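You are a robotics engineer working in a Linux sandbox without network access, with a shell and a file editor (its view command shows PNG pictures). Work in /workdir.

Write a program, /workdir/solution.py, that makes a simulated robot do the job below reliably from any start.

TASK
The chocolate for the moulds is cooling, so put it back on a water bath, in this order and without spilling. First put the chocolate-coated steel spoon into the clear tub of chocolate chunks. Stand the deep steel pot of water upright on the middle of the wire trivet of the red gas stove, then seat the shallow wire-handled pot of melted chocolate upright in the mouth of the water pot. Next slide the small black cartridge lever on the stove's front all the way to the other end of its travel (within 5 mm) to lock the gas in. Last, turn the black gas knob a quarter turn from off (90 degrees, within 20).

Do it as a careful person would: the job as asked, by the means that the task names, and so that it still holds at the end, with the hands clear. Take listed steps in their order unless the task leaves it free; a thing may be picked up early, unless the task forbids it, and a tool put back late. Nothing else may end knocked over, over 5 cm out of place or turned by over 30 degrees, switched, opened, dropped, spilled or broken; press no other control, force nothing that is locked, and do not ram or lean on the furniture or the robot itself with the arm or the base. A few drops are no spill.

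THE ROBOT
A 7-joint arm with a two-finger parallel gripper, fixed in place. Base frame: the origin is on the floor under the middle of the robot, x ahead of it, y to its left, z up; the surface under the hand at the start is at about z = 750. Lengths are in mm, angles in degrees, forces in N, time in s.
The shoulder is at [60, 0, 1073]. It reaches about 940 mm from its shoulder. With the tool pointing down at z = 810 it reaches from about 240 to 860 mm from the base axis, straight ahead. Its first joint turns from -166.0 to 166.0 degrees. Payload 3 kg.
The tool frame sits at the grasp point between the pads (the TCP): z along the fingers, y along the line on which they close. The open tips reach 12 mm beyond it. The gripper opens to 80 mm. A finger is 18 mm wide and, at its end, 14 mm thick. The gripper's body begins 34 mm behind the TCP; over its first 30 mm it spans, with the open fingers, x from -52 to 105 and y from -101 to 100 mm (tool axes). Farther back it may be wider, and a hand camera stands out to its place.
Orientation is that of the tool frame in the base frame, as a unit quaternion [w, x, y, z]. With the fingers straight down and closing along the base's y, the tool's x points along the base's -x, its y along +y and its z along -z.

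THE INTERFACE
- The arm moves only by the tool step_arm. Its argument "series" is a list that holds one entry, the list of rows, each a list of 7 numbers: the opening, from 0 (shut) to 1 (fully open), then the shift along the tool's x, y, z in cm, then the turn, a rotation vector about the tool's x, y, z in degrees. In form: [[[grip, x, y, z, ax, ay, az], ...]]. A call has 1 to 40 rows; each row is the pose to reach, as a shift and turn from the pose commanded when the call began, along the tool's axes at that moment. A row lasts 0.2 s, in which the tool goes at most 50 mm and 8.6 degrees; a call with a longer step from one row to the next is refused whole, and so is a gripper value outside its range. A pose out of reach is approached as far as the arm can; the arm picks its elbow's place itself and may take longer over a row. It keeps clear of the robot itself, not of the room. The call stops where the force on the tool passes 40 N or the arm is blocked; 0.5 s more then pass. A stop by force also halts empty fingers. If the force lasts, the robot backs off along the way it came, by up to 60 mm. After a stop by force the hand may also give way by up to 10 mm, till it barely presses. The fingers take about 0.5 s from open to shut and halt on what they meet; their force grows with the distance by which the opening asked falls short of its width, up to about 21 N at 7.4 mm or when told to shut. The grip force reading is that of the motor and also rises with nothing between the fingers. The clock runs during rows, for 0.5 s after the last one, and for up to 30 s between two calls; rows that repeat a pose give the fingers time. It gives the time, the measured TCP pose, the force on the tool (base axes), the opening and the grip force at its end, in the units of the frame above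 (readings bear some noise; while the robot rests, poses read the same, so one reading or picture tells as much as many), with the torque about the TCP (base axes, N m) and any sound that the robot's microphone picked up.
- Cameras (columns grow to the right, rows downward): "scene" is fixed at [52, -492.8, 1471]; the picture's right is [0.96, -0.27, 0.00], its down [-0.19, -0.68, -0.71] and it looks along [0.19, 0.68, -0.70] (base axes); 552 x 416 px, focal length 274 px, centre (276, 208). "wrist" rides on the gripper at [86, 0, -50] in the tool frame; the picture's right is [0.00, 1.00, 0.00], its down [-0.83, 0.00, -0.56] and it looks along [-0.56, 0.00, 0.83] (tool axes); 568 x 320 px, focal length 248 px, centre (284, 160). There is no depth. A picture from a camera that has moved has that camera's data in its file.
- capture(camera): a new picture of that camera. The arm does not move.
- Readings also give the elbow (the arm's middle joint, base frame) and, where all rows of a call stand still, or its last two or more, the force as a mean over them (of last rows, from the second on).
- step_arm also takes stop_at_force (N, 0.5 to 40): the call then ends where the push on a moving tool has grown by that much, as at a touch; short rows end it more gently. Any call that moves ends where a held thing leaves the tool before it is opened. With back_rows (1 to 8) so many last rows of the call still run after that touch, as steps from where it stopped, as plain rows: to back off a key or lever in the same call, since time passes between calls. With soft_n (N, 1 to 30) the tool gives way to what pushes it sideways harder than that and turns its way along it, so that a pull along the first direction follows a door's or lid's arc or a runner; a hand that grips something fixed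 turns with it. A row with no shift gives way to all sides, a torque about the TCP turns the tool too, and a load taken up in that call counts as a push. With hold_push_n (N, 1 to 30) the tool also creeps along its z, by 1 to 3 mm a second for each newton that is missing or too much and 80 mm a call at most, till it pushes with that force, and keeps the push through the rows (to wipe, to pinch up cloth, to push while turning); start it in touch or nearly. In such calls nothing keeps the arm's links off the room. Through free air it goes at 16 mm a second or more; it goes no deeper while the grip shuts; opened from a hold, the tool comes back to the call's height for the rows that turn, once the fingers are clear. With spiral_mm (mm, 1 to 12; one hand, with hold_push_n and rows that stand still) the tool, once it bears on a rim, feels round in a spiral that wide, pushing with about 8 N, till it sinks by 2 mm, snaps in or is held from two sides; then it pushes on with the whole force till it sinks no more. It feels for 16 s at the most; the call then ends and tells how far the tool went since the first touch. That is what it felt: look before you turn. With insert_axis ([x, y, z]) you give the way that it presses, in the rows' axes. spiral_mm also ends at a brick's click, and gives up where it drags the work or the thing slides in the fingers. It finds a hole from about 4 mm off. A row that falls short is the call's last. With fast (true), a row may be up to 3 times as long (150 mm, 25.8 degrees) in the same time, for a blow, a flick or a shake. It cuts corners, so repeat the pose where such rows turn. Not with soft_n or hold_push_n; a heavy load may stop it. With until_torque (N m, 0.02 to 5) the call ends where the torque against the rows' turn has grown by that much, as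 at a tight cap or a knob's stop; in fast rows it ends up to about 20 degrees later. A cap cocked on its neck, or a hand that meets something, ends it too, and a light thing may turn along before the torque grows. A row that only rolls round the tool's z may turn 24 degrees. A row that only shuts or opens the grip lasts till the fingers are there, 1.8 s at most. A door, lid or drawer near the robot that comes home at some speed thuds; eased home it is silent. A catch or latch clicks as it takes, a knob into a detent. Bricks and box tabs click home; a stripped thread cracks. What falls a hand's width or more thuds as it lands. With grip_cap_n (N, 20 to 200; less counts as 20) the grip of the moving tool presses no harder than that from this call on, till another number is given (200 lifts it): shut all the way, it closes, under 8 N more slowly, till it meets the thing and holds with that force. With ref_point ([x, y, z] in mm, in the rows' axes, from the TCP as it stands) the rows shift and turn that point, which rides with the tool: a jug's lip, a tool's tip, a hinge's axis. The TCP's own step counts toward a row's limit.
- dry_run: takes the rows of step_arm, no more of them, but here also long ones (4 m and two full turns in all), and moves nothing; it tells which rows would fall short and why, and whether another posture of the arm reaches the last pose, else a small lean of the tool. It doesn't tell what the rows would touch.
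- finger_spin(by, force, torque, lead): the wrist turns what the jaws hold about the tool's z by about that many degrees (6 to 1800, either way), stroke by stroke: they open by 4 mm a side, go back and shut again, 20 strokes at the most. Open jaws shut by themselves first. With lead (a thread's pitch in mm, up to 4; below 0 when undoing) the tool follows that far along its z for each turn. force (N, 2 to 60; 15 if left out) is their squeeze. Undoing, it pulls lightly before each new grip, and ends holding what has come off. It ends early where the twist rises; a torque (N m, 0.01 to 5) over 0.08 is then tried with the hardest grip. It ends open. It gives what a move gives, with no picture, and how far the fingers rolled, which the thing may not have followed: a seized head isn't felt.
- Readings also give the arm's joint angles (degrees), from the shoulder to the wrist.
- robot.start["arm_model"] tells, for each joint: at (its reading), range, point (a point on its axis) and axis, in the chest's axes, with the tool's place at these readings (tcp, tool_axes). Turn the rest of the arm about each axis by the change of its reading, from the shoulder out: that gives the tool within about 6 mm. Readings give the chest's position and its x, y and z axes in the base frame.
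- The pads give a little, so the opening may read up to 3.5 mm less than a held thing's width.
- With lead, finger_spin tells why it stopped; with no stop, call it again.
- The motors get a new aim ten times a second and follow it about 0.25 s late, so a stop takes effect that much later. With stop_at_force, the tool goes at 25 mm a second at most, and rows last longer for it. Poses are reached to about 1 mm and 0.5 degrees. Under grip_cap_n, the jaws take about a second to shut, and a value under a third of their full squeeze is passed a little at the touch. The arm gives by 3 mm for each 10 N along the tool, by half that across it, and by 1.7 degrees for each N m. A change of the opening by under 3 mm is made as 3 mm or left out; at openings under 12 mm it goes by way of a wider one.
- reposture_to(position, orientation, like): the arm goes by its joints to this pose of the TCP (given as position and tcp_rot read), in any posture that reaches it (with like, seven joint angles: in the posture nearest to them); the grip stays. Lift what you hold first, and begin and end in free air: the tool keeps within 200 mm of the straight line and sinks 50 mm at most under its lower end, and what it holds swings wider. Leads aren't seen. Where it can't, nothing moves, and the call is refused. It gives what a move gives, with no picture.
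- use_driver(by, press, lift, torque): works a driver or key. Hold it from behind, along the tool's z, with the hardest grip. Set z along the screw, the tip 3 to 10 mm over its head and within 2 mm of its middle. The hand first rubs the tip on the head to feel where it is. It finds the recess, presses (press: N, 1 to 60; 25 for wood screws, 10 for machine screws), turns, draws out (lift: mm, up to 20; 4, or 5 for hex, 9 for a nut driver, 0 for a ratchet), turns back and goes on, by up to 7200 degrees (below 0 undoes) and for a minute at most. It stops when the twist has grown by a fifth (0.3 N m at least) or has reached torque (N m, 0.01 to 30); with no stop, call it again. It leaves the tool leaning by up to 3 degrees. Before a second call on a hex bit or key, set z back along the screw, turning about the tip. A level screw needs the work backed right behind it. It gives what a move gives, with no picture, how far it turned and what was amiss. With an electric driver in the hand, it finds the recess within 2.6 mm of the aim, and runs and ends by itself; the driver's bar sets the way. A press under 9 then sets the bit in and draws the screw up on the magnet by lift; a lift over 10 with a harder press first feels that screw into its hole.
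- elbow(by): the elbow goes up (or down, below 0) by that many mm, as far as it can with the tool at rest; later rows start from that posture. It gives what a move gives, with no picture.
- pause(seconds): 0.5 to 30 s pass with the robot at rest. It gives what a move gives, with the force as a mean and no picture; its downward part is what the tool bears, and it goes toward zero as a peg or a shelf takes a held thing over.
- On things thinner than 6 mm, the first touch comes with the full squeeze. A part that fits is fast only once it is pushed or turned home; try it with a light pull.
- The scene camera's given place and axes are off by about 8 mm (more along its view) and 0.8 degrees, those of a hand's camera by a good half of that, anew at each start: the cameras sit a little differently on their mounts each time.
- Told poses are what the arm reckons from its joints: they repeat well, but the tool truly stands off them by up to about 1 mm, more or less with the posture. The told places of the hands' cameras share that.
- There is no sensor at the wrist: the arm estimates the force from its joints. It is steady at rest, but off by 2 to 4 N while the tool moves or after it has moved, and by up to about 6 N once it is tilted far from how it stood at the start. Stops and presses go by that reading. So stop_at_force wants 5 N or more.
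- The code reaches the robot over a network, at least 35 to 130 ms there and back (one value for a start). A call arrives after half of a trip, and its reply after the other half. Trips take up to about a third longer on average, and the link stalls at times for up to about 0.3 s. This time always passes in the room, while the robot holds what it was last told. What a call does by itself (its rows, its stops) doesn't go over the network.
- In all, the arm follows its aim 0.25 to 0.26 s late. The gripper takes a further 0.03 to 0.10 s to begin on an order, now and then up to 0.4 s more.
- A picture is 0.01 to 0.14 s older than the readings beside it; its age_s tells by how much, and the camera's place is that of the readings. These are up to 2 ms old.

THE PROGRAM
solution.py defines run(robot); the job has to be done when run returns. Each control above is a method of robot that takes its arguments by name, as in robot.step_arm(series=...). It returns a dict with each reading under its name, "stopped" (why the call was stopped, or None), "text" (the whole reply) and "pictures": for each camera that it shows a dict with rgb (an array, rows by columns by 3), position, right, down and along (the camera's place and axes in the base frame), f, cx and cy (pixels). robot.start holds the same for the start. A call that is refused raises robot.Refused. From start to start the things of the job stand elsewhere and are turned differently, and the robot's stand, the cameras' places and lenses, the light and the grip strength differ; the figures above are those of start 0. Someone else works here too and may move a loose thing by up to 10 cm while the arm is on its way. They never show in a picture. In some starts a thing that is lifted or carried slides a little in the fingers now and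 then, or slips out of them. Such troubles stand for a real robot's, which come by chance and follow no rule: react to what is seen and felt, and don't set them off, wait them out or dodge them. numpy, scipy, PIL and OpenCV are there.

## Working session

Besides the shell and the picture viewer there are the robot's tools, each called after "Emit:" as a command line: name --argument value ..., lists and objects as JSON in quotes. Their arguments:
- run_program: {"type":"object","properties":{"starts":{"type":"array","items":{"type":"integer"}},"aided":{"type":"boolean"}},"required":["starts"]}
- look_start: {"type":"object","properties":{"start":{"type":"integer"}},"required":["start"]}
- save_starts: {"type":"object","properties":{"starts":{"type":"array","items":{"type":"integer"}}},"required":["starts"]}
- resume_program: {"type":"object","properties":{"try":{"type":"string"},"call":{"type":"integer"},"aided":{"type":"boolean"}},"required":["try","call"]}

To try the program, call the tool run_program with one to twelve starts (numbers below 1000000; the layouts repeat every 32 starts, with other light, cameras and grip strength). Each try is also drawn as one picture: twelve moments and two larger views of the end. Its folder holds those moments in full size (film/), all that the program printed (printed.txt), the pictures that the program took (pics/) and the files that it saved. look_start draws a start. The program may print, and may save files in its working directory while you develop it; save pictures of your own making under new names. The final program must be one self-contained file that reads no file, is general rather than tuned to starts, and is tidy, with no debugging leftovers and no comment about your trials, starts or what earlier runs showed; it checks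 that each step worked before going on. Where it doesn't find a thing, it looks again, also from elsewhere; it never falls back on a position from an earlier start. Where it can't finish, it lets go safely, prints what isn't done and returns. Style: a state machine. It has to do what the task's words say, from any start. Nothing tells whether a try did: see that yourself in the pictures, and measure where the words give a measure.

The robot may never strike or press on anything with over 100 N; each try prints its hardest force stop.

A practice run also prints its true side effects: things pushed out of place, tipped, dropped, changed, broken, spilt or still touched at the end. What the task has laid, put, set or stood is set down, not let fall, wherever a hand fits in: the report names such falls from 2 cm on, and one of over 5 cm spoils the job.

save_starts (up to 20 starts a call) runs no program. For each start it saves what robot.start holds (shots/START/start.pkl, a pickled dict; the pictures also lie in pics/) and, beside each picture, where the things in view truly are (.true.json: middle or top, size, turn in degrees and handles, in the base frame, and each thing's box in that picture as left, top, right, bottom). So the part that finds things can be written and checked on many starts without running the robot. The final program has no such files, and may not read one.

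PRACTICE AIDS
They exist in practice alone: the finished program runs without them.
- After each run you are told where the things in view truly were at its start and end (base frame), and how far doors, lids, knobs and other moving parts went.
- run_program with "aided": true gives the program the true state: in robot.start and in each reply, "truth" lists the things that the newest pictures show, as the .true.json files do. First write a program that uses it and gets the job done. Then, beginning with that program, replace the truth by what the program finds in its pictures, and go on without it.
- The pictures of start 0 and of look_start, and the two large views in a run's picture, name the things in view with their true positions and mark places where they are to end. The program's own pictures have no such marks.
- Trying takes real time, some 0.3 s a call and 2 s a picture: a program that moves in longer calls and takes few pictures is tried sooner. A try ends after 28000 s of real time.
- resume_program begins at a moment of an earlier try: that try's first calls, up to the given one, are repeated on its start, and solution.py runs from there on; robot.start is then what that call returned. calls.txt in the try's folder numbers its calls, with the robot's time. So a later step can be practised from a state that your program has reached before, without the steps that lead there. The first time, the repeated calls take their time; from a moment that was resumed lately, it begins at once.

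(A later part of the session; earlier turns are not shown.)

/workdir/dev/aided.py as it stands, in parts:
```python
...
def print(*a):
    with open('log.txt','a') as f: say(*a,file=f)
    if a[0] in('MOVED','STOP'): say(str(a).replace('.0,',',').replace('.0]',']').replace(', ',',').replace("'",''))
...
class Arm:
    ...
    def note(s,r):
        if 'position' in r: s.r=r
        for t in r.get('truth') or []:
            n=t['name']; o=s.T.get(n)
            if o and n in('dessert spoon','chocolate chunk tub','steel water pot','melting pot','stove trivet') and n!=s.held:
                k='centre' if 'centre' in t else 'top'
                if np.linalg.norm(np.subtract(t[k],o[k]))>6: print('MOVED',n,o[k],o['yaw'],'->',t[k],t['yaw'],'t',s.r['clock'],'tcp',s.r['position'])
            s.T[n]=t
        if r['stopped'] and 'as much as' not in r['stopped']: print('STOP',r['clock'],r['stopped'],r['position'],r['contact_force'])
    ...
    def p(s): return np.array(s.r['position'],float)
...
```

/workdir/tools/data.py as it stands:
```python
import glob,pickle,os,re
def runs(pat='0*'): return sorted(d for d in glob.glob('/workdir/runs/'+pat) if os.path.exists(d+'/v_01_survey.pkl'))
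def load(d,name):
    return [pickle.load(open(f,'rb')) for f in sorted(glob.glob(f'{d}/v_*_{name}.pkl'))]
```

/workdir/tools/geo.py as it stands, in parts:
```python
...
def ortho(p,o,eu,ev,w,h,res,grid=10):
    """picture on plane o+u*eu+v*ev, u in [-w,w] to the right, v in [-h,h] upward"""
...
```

```bash
cd /workdir && cat > tmp/f1.py <<'E'
import sys; sys.path.insert(0,'tools')
from data import *; from geo import *; import glob
outs=[]
for d in ['runs/011_start0','runs/013_start412']:
    V=[pickle.load(open(f,'rb')) for f in sorted(glob.glob(d+'/v_*.pkl'))]
    V=[v for v in V if v['gap']>79]
    print(len(V),[v['gap'] for v in V])
    m=np.mean([v['pic']['rgb'].astype(float) for v in V],0)
    v=V[0]; print(v['R'].T@(v['pic']['position']-v['p']), v['R'].T@v['pic']['along'], v['R'].T@v['pic']['right'],v['pic']['cx'],v['pic']['cy'])
    m=np.clip(m*1.5,0,255).astype(np.uint8)[215:320,:,::-1]
    m=np.hstack([m[:,60:220],m[:,348:508]])
    m=cv2.resize(m,None,fx=6,fy=6,interpolation=cv2.INTER_CUBIC)
    for x in range(60,220,20): cv2.putText(m,str(x),((x-60)*6,12),0,.4,(0,255,255)); cv2.line(m,((x-60)*6,0),((x-60)*6,6),(0,255,255))
    for y in range(220,320,20): cv2.putText(m,str(y),(8,(y-215)*6+4),0,.4,(0,255,255)); cv2.line(m,(0,(y-215)*6),(6,(y-215)*6),(0,255,255))
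    outs.append(m)
cv2.imwrite('tmp/a.png',np.vstack(outs))
E
python3 tmp/f1.py
```

```text
15 [80.0, 80.0, 80.0, 80.0, 80.0, 80.0, 80.0, 80.0, 80.0, 80.0, 80.0, 80.0, 80.0, 80.0, 79.8]
[ 86.19516111   0.20324831 -50.01692604] [-5.63304954e-01  8.14285857e-04  8.26344750e-01] [2.11197816e-03 1.00002041e+00 4.28749969e-04] 284.0 160.0
21 [80.1, 80.1, 80.1, 80.1, 80.1, 80.1, 80.1, 80.1, 80.1, 80.1, 80.1, 80.1, 80.1, 80.1, 80.1, 80.1, 80.1, 80.1, 79.8, 80.1, 80.1]
[ 86.1341616    1.06335481 -49.93080695] [-0.56147784 -0.00321418  0.82751374] [-7.55223343e-04  9.99954082e-01  3.35154715e-03] 284.0 160.0
```

View /workdir/tmp/a.png

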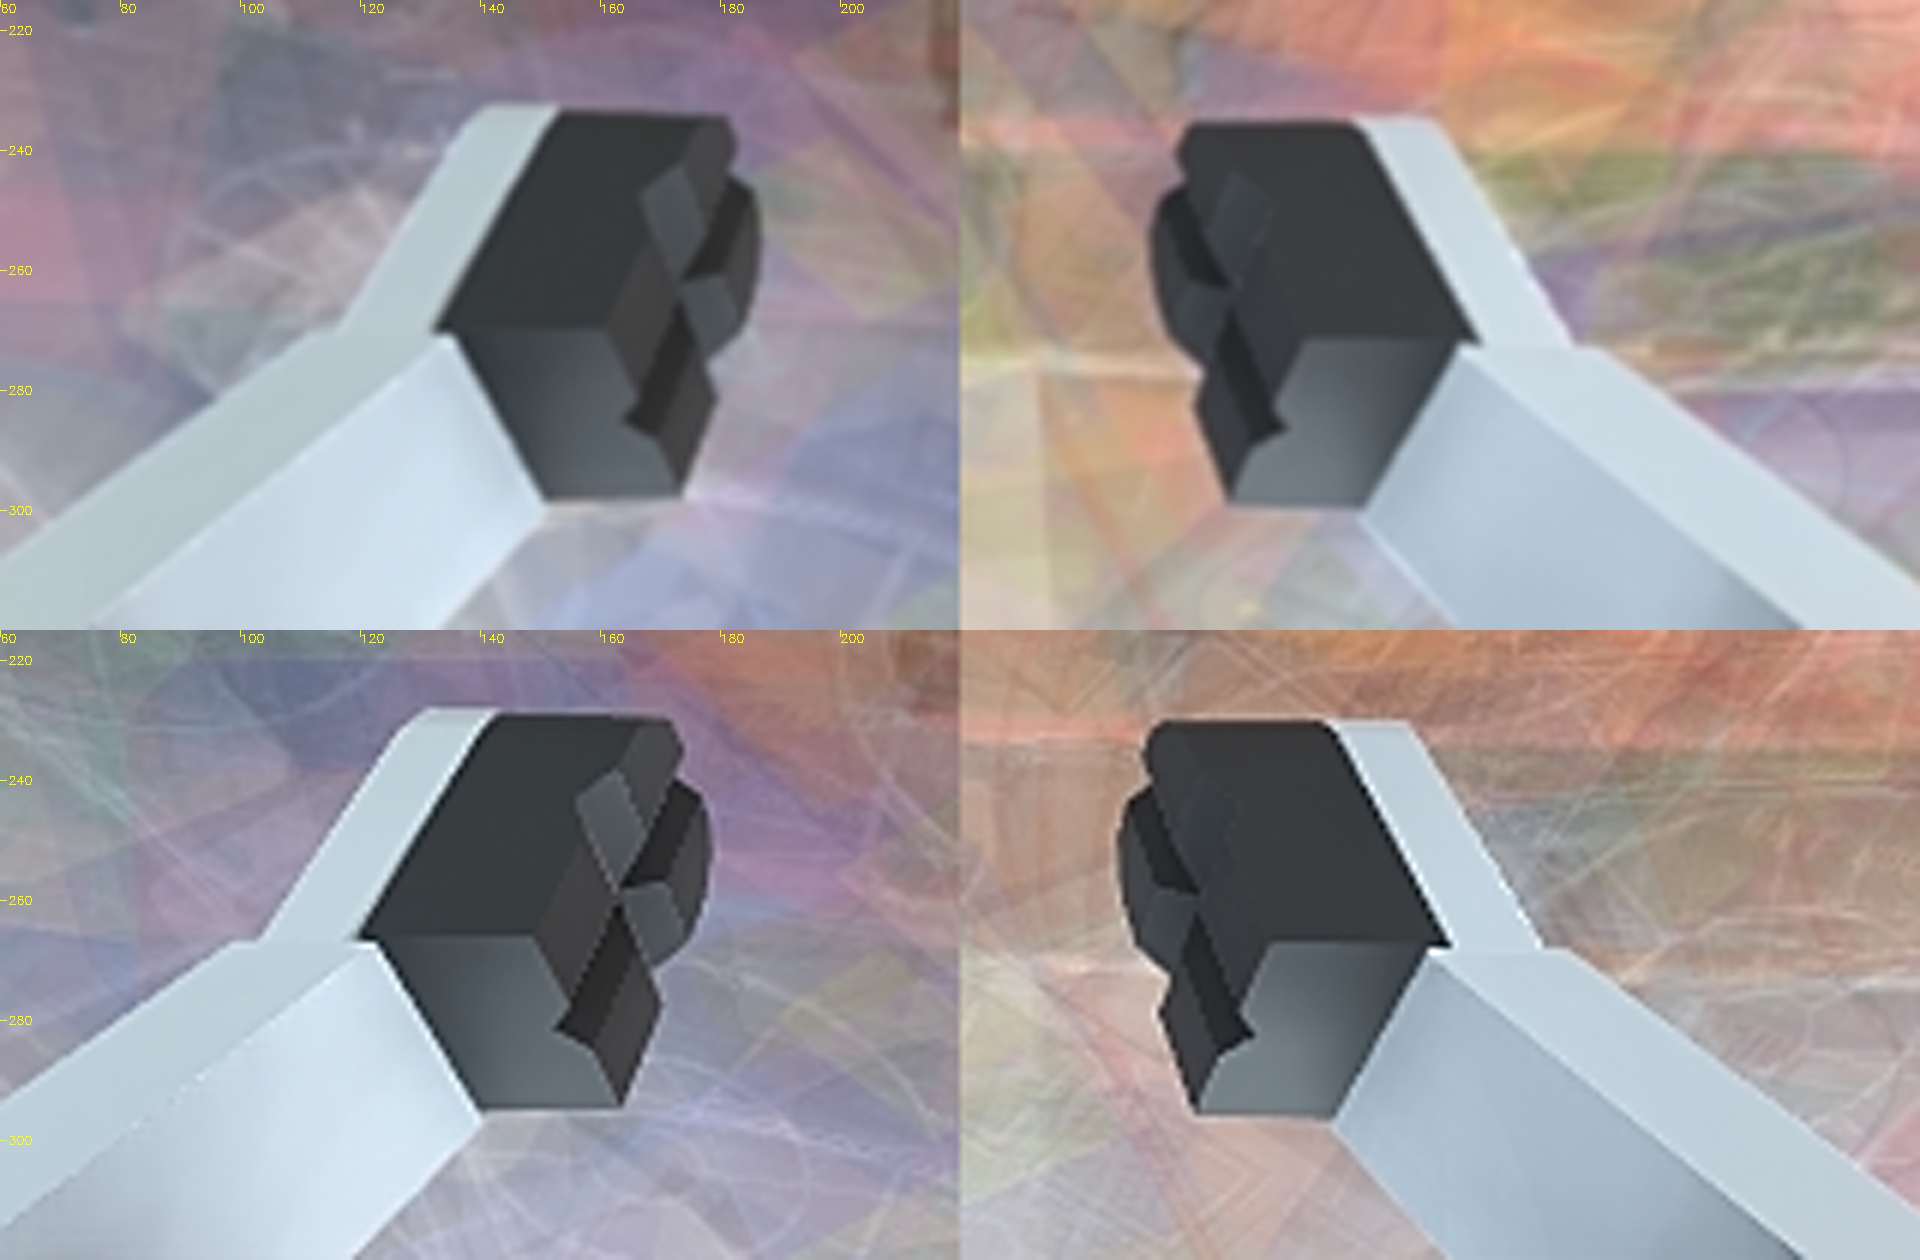

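```bash
cd /workdir && cat > tools/ba.py <<'E'
import sys; sys.path.insert(0,'tools')
from data import *; from geo import *; import glob,itertools
from scipy.spatial.transform import Rotation as Ro
from scipy.optimize import least_squares
sift=cv2.SIFT_create(contrastThreshold=0.02)
def axes(p): return np.stack([p['right'],p['down'],p['along']],1)
def calib(d):
    V=[pickle.load(open(f,'rb')) for f in sorted(glob.glob(d+'/v_*.pkl')) if not re.search('grip|held|over|mid|trivet_hover|tub_hover',f)]
    F=[]
    for v in V:
        g=cv2.cvtColor(v['pic']['rgb'],cv2.COLOR_RGB2GRAY); m=np.full(g.shape,255,np.uint8); m[222:,40:200]=0; m[222:,368:528]=0
        k,de=sift.detectAndCompute(g,m); F.append((np.array([x.pt for x in k])+.25,de))
    M=[]
    for i,j in itertools.combinations(range(len(V)),2):
        a,b=V[i]['pic'],V[j]['pic']
        if np.linalg.norm(a['position']-b['position'])<60: continue
        mm=[m for m,n in cv2.BFMatcher().knnMatch(F[i][1],F[j][1],k=2) if m.distance<.7*n.distance]
        for m in mm:
            M.append((i,j,*F[i][0][m.queryIdx],*F[j][0][m.trainIdx]))
    M=np.array(M); I=M[:,0].astype(int); J=M[:,1].astype(int)
    A=np.array([axes(v['pic']) for v in V]); C=np.array([v['pic']['position'] for v in V])
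    def res(x,full=False):
        Rc=Ro.from_rotvec(np.radians(x[3:6])).as_matrix(); f=V[0]['pic']['f']
        def rays(K,uv):
            n=(uv-[284,160])/f
            r=np.c_[n,np.ones(len(K))]; r=np.einsum('nij,nj->ni',A[K]@Rc,r); return C[K]+A[K]@x[:3],r/np.linalg.norm(r,axis=1)[:,None]
        c1,r1=rays(I,M[:,2:4]); c2,r2=rays(J,M[:,4:6])
        n=np.cross(r1,r2); nn=np.linalg.norm(n,axis=1); b=c2-c1
        t1=(np.cross(b,r2)*n).sum(1)/nn**2; t2=(np.cross(b,r1)*n).sum(1)/nn**2
        e=(b*n).sum(1)/nn/np.sqrt(t1**2+t2**2)*f
        if full: return e,c1+r1*t1[:,None],t1,t2
        return e
    e,P,t1,t2=res(np.zeros(6),True); ok=(abs(e)<10)&(P[:,2]>720)&(P[:,2]<960)&(t1>80)&(t2>80)
    x=np.zeros(6)
    for s in(3,1,.4): x=least_squares(lambda x:res(x)[ok],x,loss='cauchy',f_scale=s).x
    e,P,t1,t2=res(x,True); ok&=abs(e)<1
    z=P[ok&(abs(P[:,2]-750)<4),2]
    print(d[-14:],ok.sum(),'t',x[:3].round(1),'r',x[3:].round(2),'rms %.2f'%e[ok].std(),'table %.1f'%np.median(z),flush=True)
    return x
if __name__=='__main__':
    out={}
    for d in runs(): out[os.path.basename(d)]=calib(d)
    pickle.dump(out,open('tmp/ba.pkl','wb'))
    X=np.array(list(out.values())); print(X.mean(0).round(2),X.std(0).round(2))
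E
time python3 tools/ba.py
```

```text
uns/011_start0 208 t [ 0.3  3.9 -0.2] r [ 0.75  0.07 -0.3 ] rms 0.34 table 750.0
uns/012_start1 110 t [ 1.6  3.3 -0.8] r [0.15 0.02 0.49] rms 0.33 table 749.8
uns/012_start2 114 t [ 2.   2.6 -1. ] r [ 0.22 -0.24 -0.1 ] rms 0.39 table 751.2
uns/012_start3 117 t [ 5.  -1.2 -2.1] r [ 0.05 -0.07 -0.  ] rms 0.38 table 749.3
uns/012_start4 131 t [5.8 4.  3.6] r [0.11 0.22 0.31] rms 0.42 table 750.0
uns/012_start5 156 t [-1.2  1.  -9.5] r [-0.05 -0.2  -0.14] rms 0.30 table 750.4
uns/012_start6 127 t [-0.5  1.4  2.4] r [ 0.3  -0.31 -0.03] rms 0.39 table 749.1
uns/012_start7 147 t [4.  4.3 6.4] r [ 0.09  0.02 -0.21] rms 0.39 table 751.3
uns/012_start8 129 t [ 1.6 -0.4 -0. ] r [0.57 0.19 0.21] rms 0.39 table 750.0
/013_start1018 832 t [-4.4  2.2 -2.6] r [-0.43 -0.15  0.52] rms 0.37 table 750.0
s/013_start109 729 t [ 3.3 -0.3  5.9] r [-0.17  0.12  0.15] rms 0.35 table 750.9
/013_start1119 873 t [ 1.9 -3.8  0.7] r [0.21 0.1  0.41] rms 0.31 table 750.3
/013_start1220 452 t [1.1 0.9 5.8] r [ 0.31 -0.12 -0.23] rms 0.38 table 750.1
s/013_start210 808 t [-2.4  1.8  9.3] r [-0.03 -0.32 -0.33] rms 0.35 table 748.9
s/013_start311 256 t [ 3.6  4.5 11.4] r [ 0.13  0.13 -0.36] rms 0.36 table 750.1
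s/013_start412 550 t [3.2 5.6 1.6] r [ 0.3  -0.06 -0.4 ] rms 0.40 table 749.7
s/013_start513 1003 t [4.9 1.5 3.6] r [-0.38 -0.26  0.16] rms 0.32 table 749.9
s/013_start614 655 t [-1.  -4.4  4.8] r [-0.11 -0.13 -0.41] rms 0.36 table 750.7
s/013_start715 556 t [-3.  -3.9  7.8] r [0.   0.21 0.17] rms 0.41 table 748.6
s/013_start816 626 t [-0.9 -0.9  5.2] r [0.23 0.07 0.12] rms 0.33 table 749.6
s/013_start917 729 t [ 0.8 -0.9 -3.6] r [0.42 0.01 0.01] rms 0.40 table 749.4
[ 1.22  1.02  2.32  0.13 -0.03  0.  ] [2.71 2.79 4.75 0.27 0.17 0.28]
real	0m26.771s
user	0m42.060s
sys	0m1.779s
```

```bash
cd /workdir && cat > tmp/f2.py <<'E'
import sys; sys.path.insert(0,'tools')
from data import *; from geo import *
from scipy.spatial.transform import Rotation as Ro
ba=pickle.load(open('tmp/ba.pkl','rb'))
AX=np.array([[0,1,0],[-0.8269,0,-0.5625],[-0.5625,0,0.8269]]).T
def cam(n):
    x=ba[n]; return np.array([86.,0,-50])+AX@x[:3], AX@Ro.from_rotvec(np.radians(x[3:])).as_matrix()
pts={'011_start0':dict(A=[(557,112),(1358,120)],B=[(435,330),(1483,342)],D=[(545,500),(1363,507)],E=[(452,337),(1460,346)],F=[(478,105),(1437,118)],G=[(340,330),(1573,345)],H=[(310,335),(1600,350)]),
'013_start412':dict(A=[(497,85),(1327,92)],B=[(357,308),(1453,316)],D=[(482,480),(1335,488)],E=[(375,313),(1428,320)],F=[(418,80),(1407,92)],G=[(262,311),(1543,318)],H=[(232,313),(1572,320)])}
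for n,P in pts.items():
    c,A=cam(n)
    for k,(l,r) in P.items():
        o=[]
        for (X,Y),x0 in((l,60),((r[0]-960,r[1]),348)):
            u,v=x0+X/6,215+Y/6; d=A@[(u-284)/247.8,(v-160)/247.8,1]; xx=-9 if k=='D' else 9
            o.append((c+d*(xx-c[0])/d[0]).round(1))
        print(n,k,*o)
E
python3 tmp/f2.py
```

```text
011_start0 A [  9.  -48.2   9.2] [ 9.  49.   9.2]
011_start0 B [  9.  -48.2  -5.4] [ 9.  49.2 -5.6]
011_start0 D [ -9.  -47.7  -5.1] [-9.  48.4 -5.1]
011_start0 E [  9.  -47.1  -5.8] [ 9.  47.9 -5.8]
011_start0 F [  9.  -53.3   9.7] [ 9.  54.   9.4]
011_start0 G [  9.  -53.3  -5.4] [ 9.  54.  -5.8]
011_start0 H [  9.  -54.8  -5.7] [ 9.  55.3 -6. ]
013_start412 A [  9.  -48.1   8.7] [ 9.  48.9  9. ]
013_start412 B [  9.  -48.4  -6.1] [ 9.  49.4 -5.8]
013_start412 D [ -9.  -47.7  -5.7] [-9.  48.6 -5.4]
013_start412 E [  9.  -47.3  -6.4] [ 9. 48. -6.]
013_start412 F [  9.  -53.1   9. ] [ 9.  53.8  9.1]
013_start412 G [  9.  -53.2  -6.3] [ 9.  54.1 -5.9]
013_start412 H [  9.  -54.7  -6.4] [ 9.  55.6 -6. ]
```

```bash
cd /workdir && cat >> tools/data.py <<'E'
import numpy as np
from scipy.spatial.transform import Rotation as Ro
def way(d): return np.array([np.cos(np.radians(d)),np.sin(np.radians(d)),0])
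def fixed(d,v):
    x=pickle.load(open('/workdir/tmp/ba.pkl','rb'))[os.path.basename(d)]
    p=dict(v['pic']); A=np.stack([p['right'],p['down'],p['along']],1)
    p['position']=p['position']+A@x[:3]; A=A@Ro.from_rotvec(np.radians(x[3:])).as_matrix()
    p['right'],p['down'],p['along']=A.T; return p
def at(p,z): return np.array([p[0],p[1],z],float)
def spoon(T): t=T['dessert spoon']; return np.array(t['centre']),t['yaw']+180
def tub(T): t=T['chocolate chunk tub']; return at(t['centre'],838),t['yaw']+180
def water(T): t=T['steel water pot']; h=t['yaw']+90; return np.array(t['centre'])-18*way(h)+[0,0,47],h
def melt(T): t=T['melting pot']; h=t['yaw']+270; return np.array(t['centre'])-41*way(h)+[0,0,22],h
def trivet(T): return np.array(T['stove trivet']['top']),-1
E
cat > tmp/m1.py <<'E'
import sys; sys.path.insert(0,'tools')
from data import *; from geo import *
def mean(name,f,z,w,h,res=.25,pat='01[123]*'):
    o=[]
    for d in runs(pat):
        for v in load(d,name)[-1:]:
            if '311' in d: continue
            c,hd=f(v['T']); o.append(ortho(fixed(d,v),at(c,z) if z else c,way(hd),way(hd+90),w,h,res,0).astype(np.float32))
    im=np.clip(np.mean(o,0)*1.25,0,255).astype(np.uint8)
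    for a in np.arange(-(w//10)*10,w,10):
        for b in np.arange(-(h//10)*10,h,10):
            cv2.circle(im,(int(round((a+w)/res)),int(round((h-b)/res))),1,(0,0,255) if a==0 or b==0 else (255,255,0) if a%50==0 or b%50==0 else (0,255,0),-1)
    return im
if __name__=='__main__':
    a=np.vstack([mean(n,spoon,766,105,35) for n in('spoon','spoon2','spoon_hover')])
    b=mean('tub',tub,838,105,105)
    c=mean('water',water,0,105,80); d=mean('melt',melt,0,105,80)
    cv2.imwrite('tmp/a.png',np.vstack([np.hstack([a,b]),np.hstack([c,d])]))
E
python3 tmp/m1.py
```

```text
(no output)
```

View /workdir/tmp/a.png

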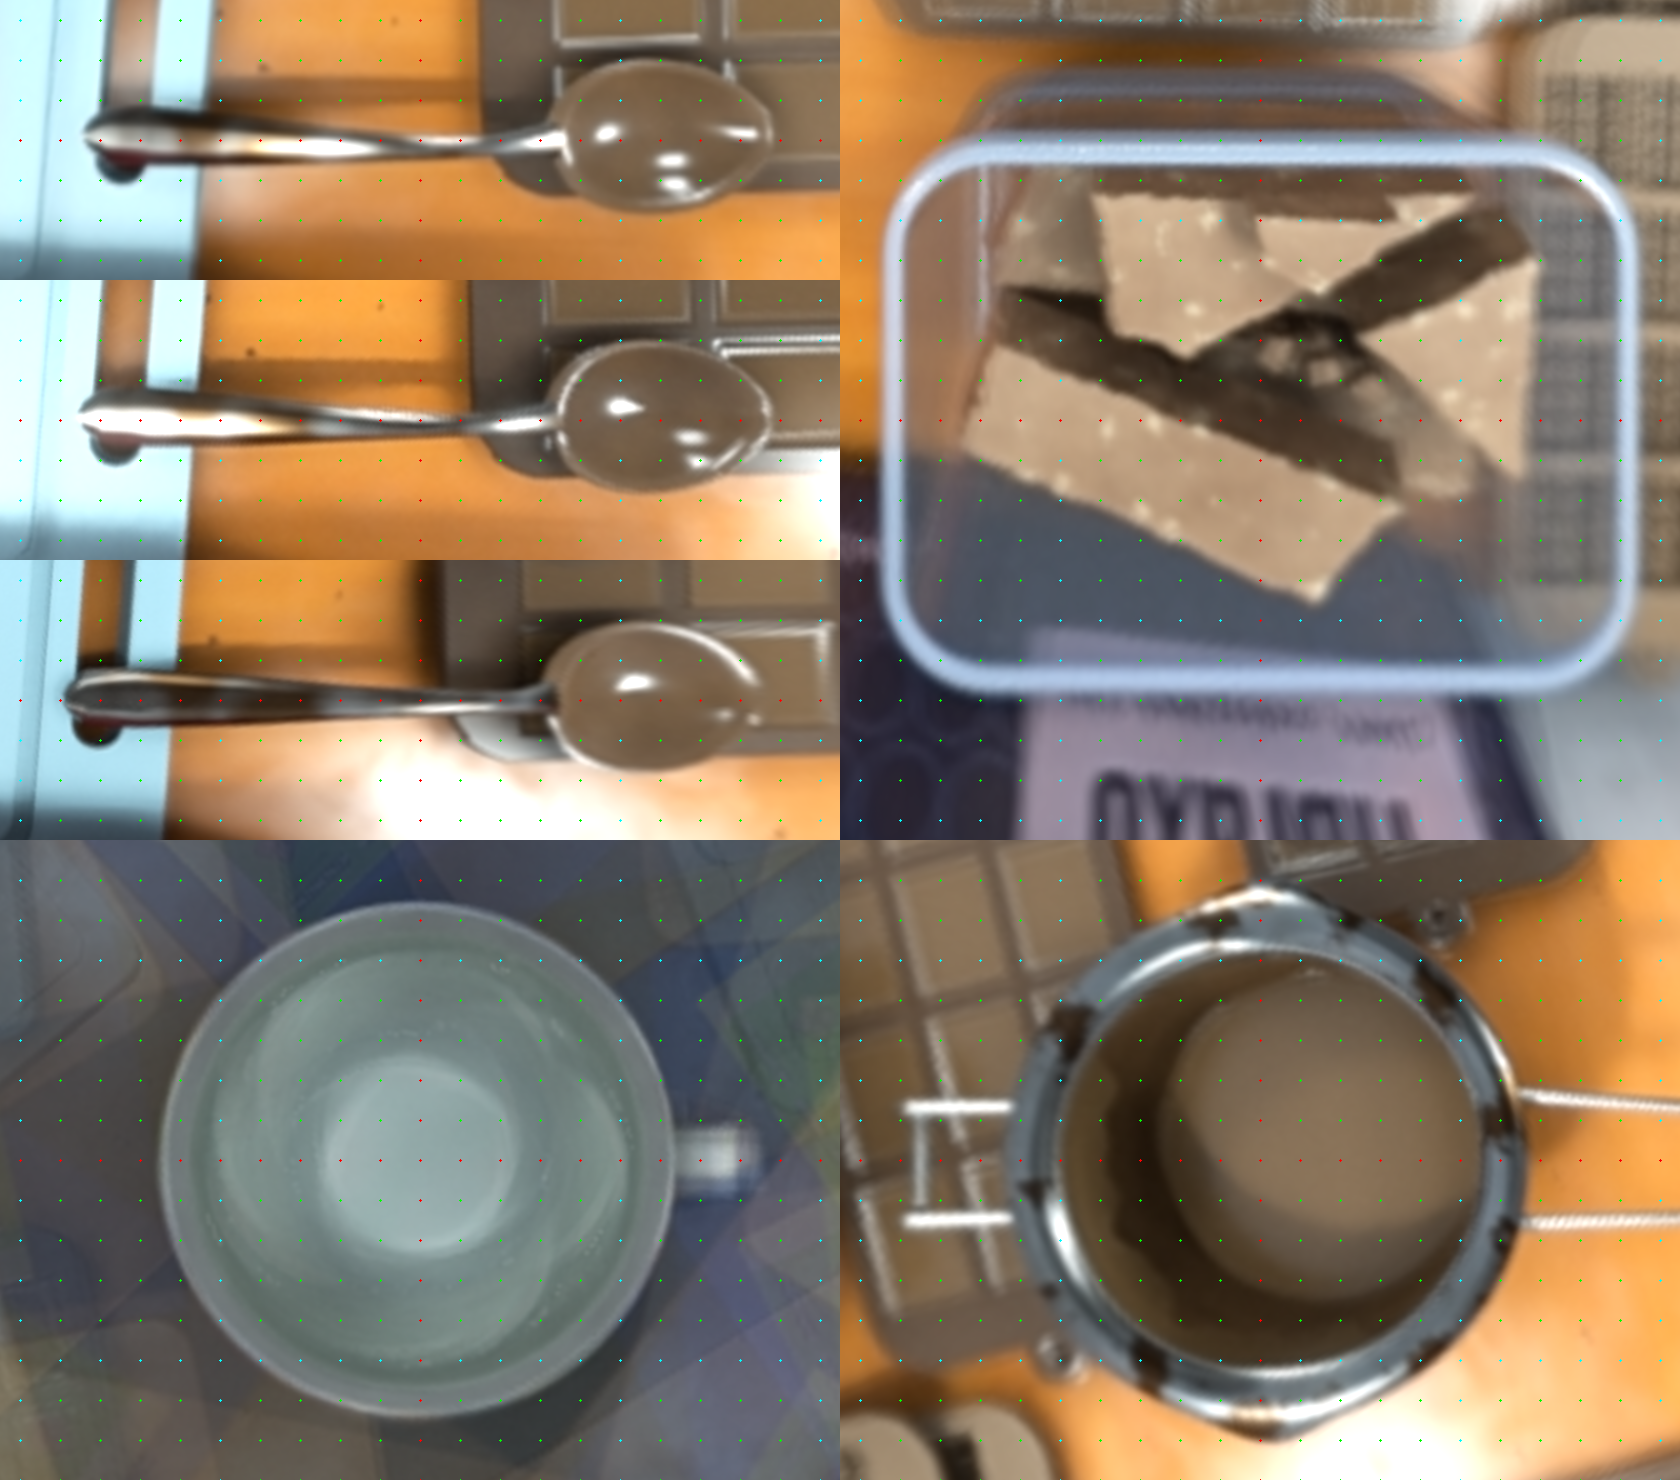

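```bash
cd /workdir && cat > tmp/m2.py <<'E'
import sys; sys.path.insert(0,'tools'); sys.path.insert(0,'tmp')
from m1 import *
def mh(T): c,h=melt(T); return c+(2.5+110)*way(h),h
def tv(T): c,h=trivet(T); return c,-91
a=mean('trivet',tv,863,190,150,.4); b=mean('trivet',tv,835,190,150,.4)
c=mean('melt',mh,809,95,40,.2)
def pan(name,x,w=95,h=40,res=.2):
    o=[]
    for d in runs('01[123]*'):
        for v in load(d,name)[-1:]:
            k=np.array(v['T']['gas knob']['pivot'])+x*way(-1)
            o.append(ortho(fixed(d,v),k,way(-91),[0,0,1],w,h,res,0).astype(np.float32))
    im=np.clip(np.mean(o,0)*2,0,255).astype(np.uint8)
    for a in np.arange(-(w//10)*10,w,10):
        for b in np.arange(-(h//10)*10,h,10):
            cv2.circle(im,(int(round((a+w)/res)),int(round((h-b)/res))),1,(0,0,255) if a==0 or b==0 else (255,255,0) if a%50==0 or b%50==0 else (0,255,0),-1)
    return im
cv2.imwrite('tmp/a.png',np.vstack([np.hstack([a,b]),np.hstack([c,pan('panel',0)]),np.hstack([pan('panel',-24),pan('panel_done',-24)])]))
E
python3 tmp/m2.py
```

```text
(no output)
```

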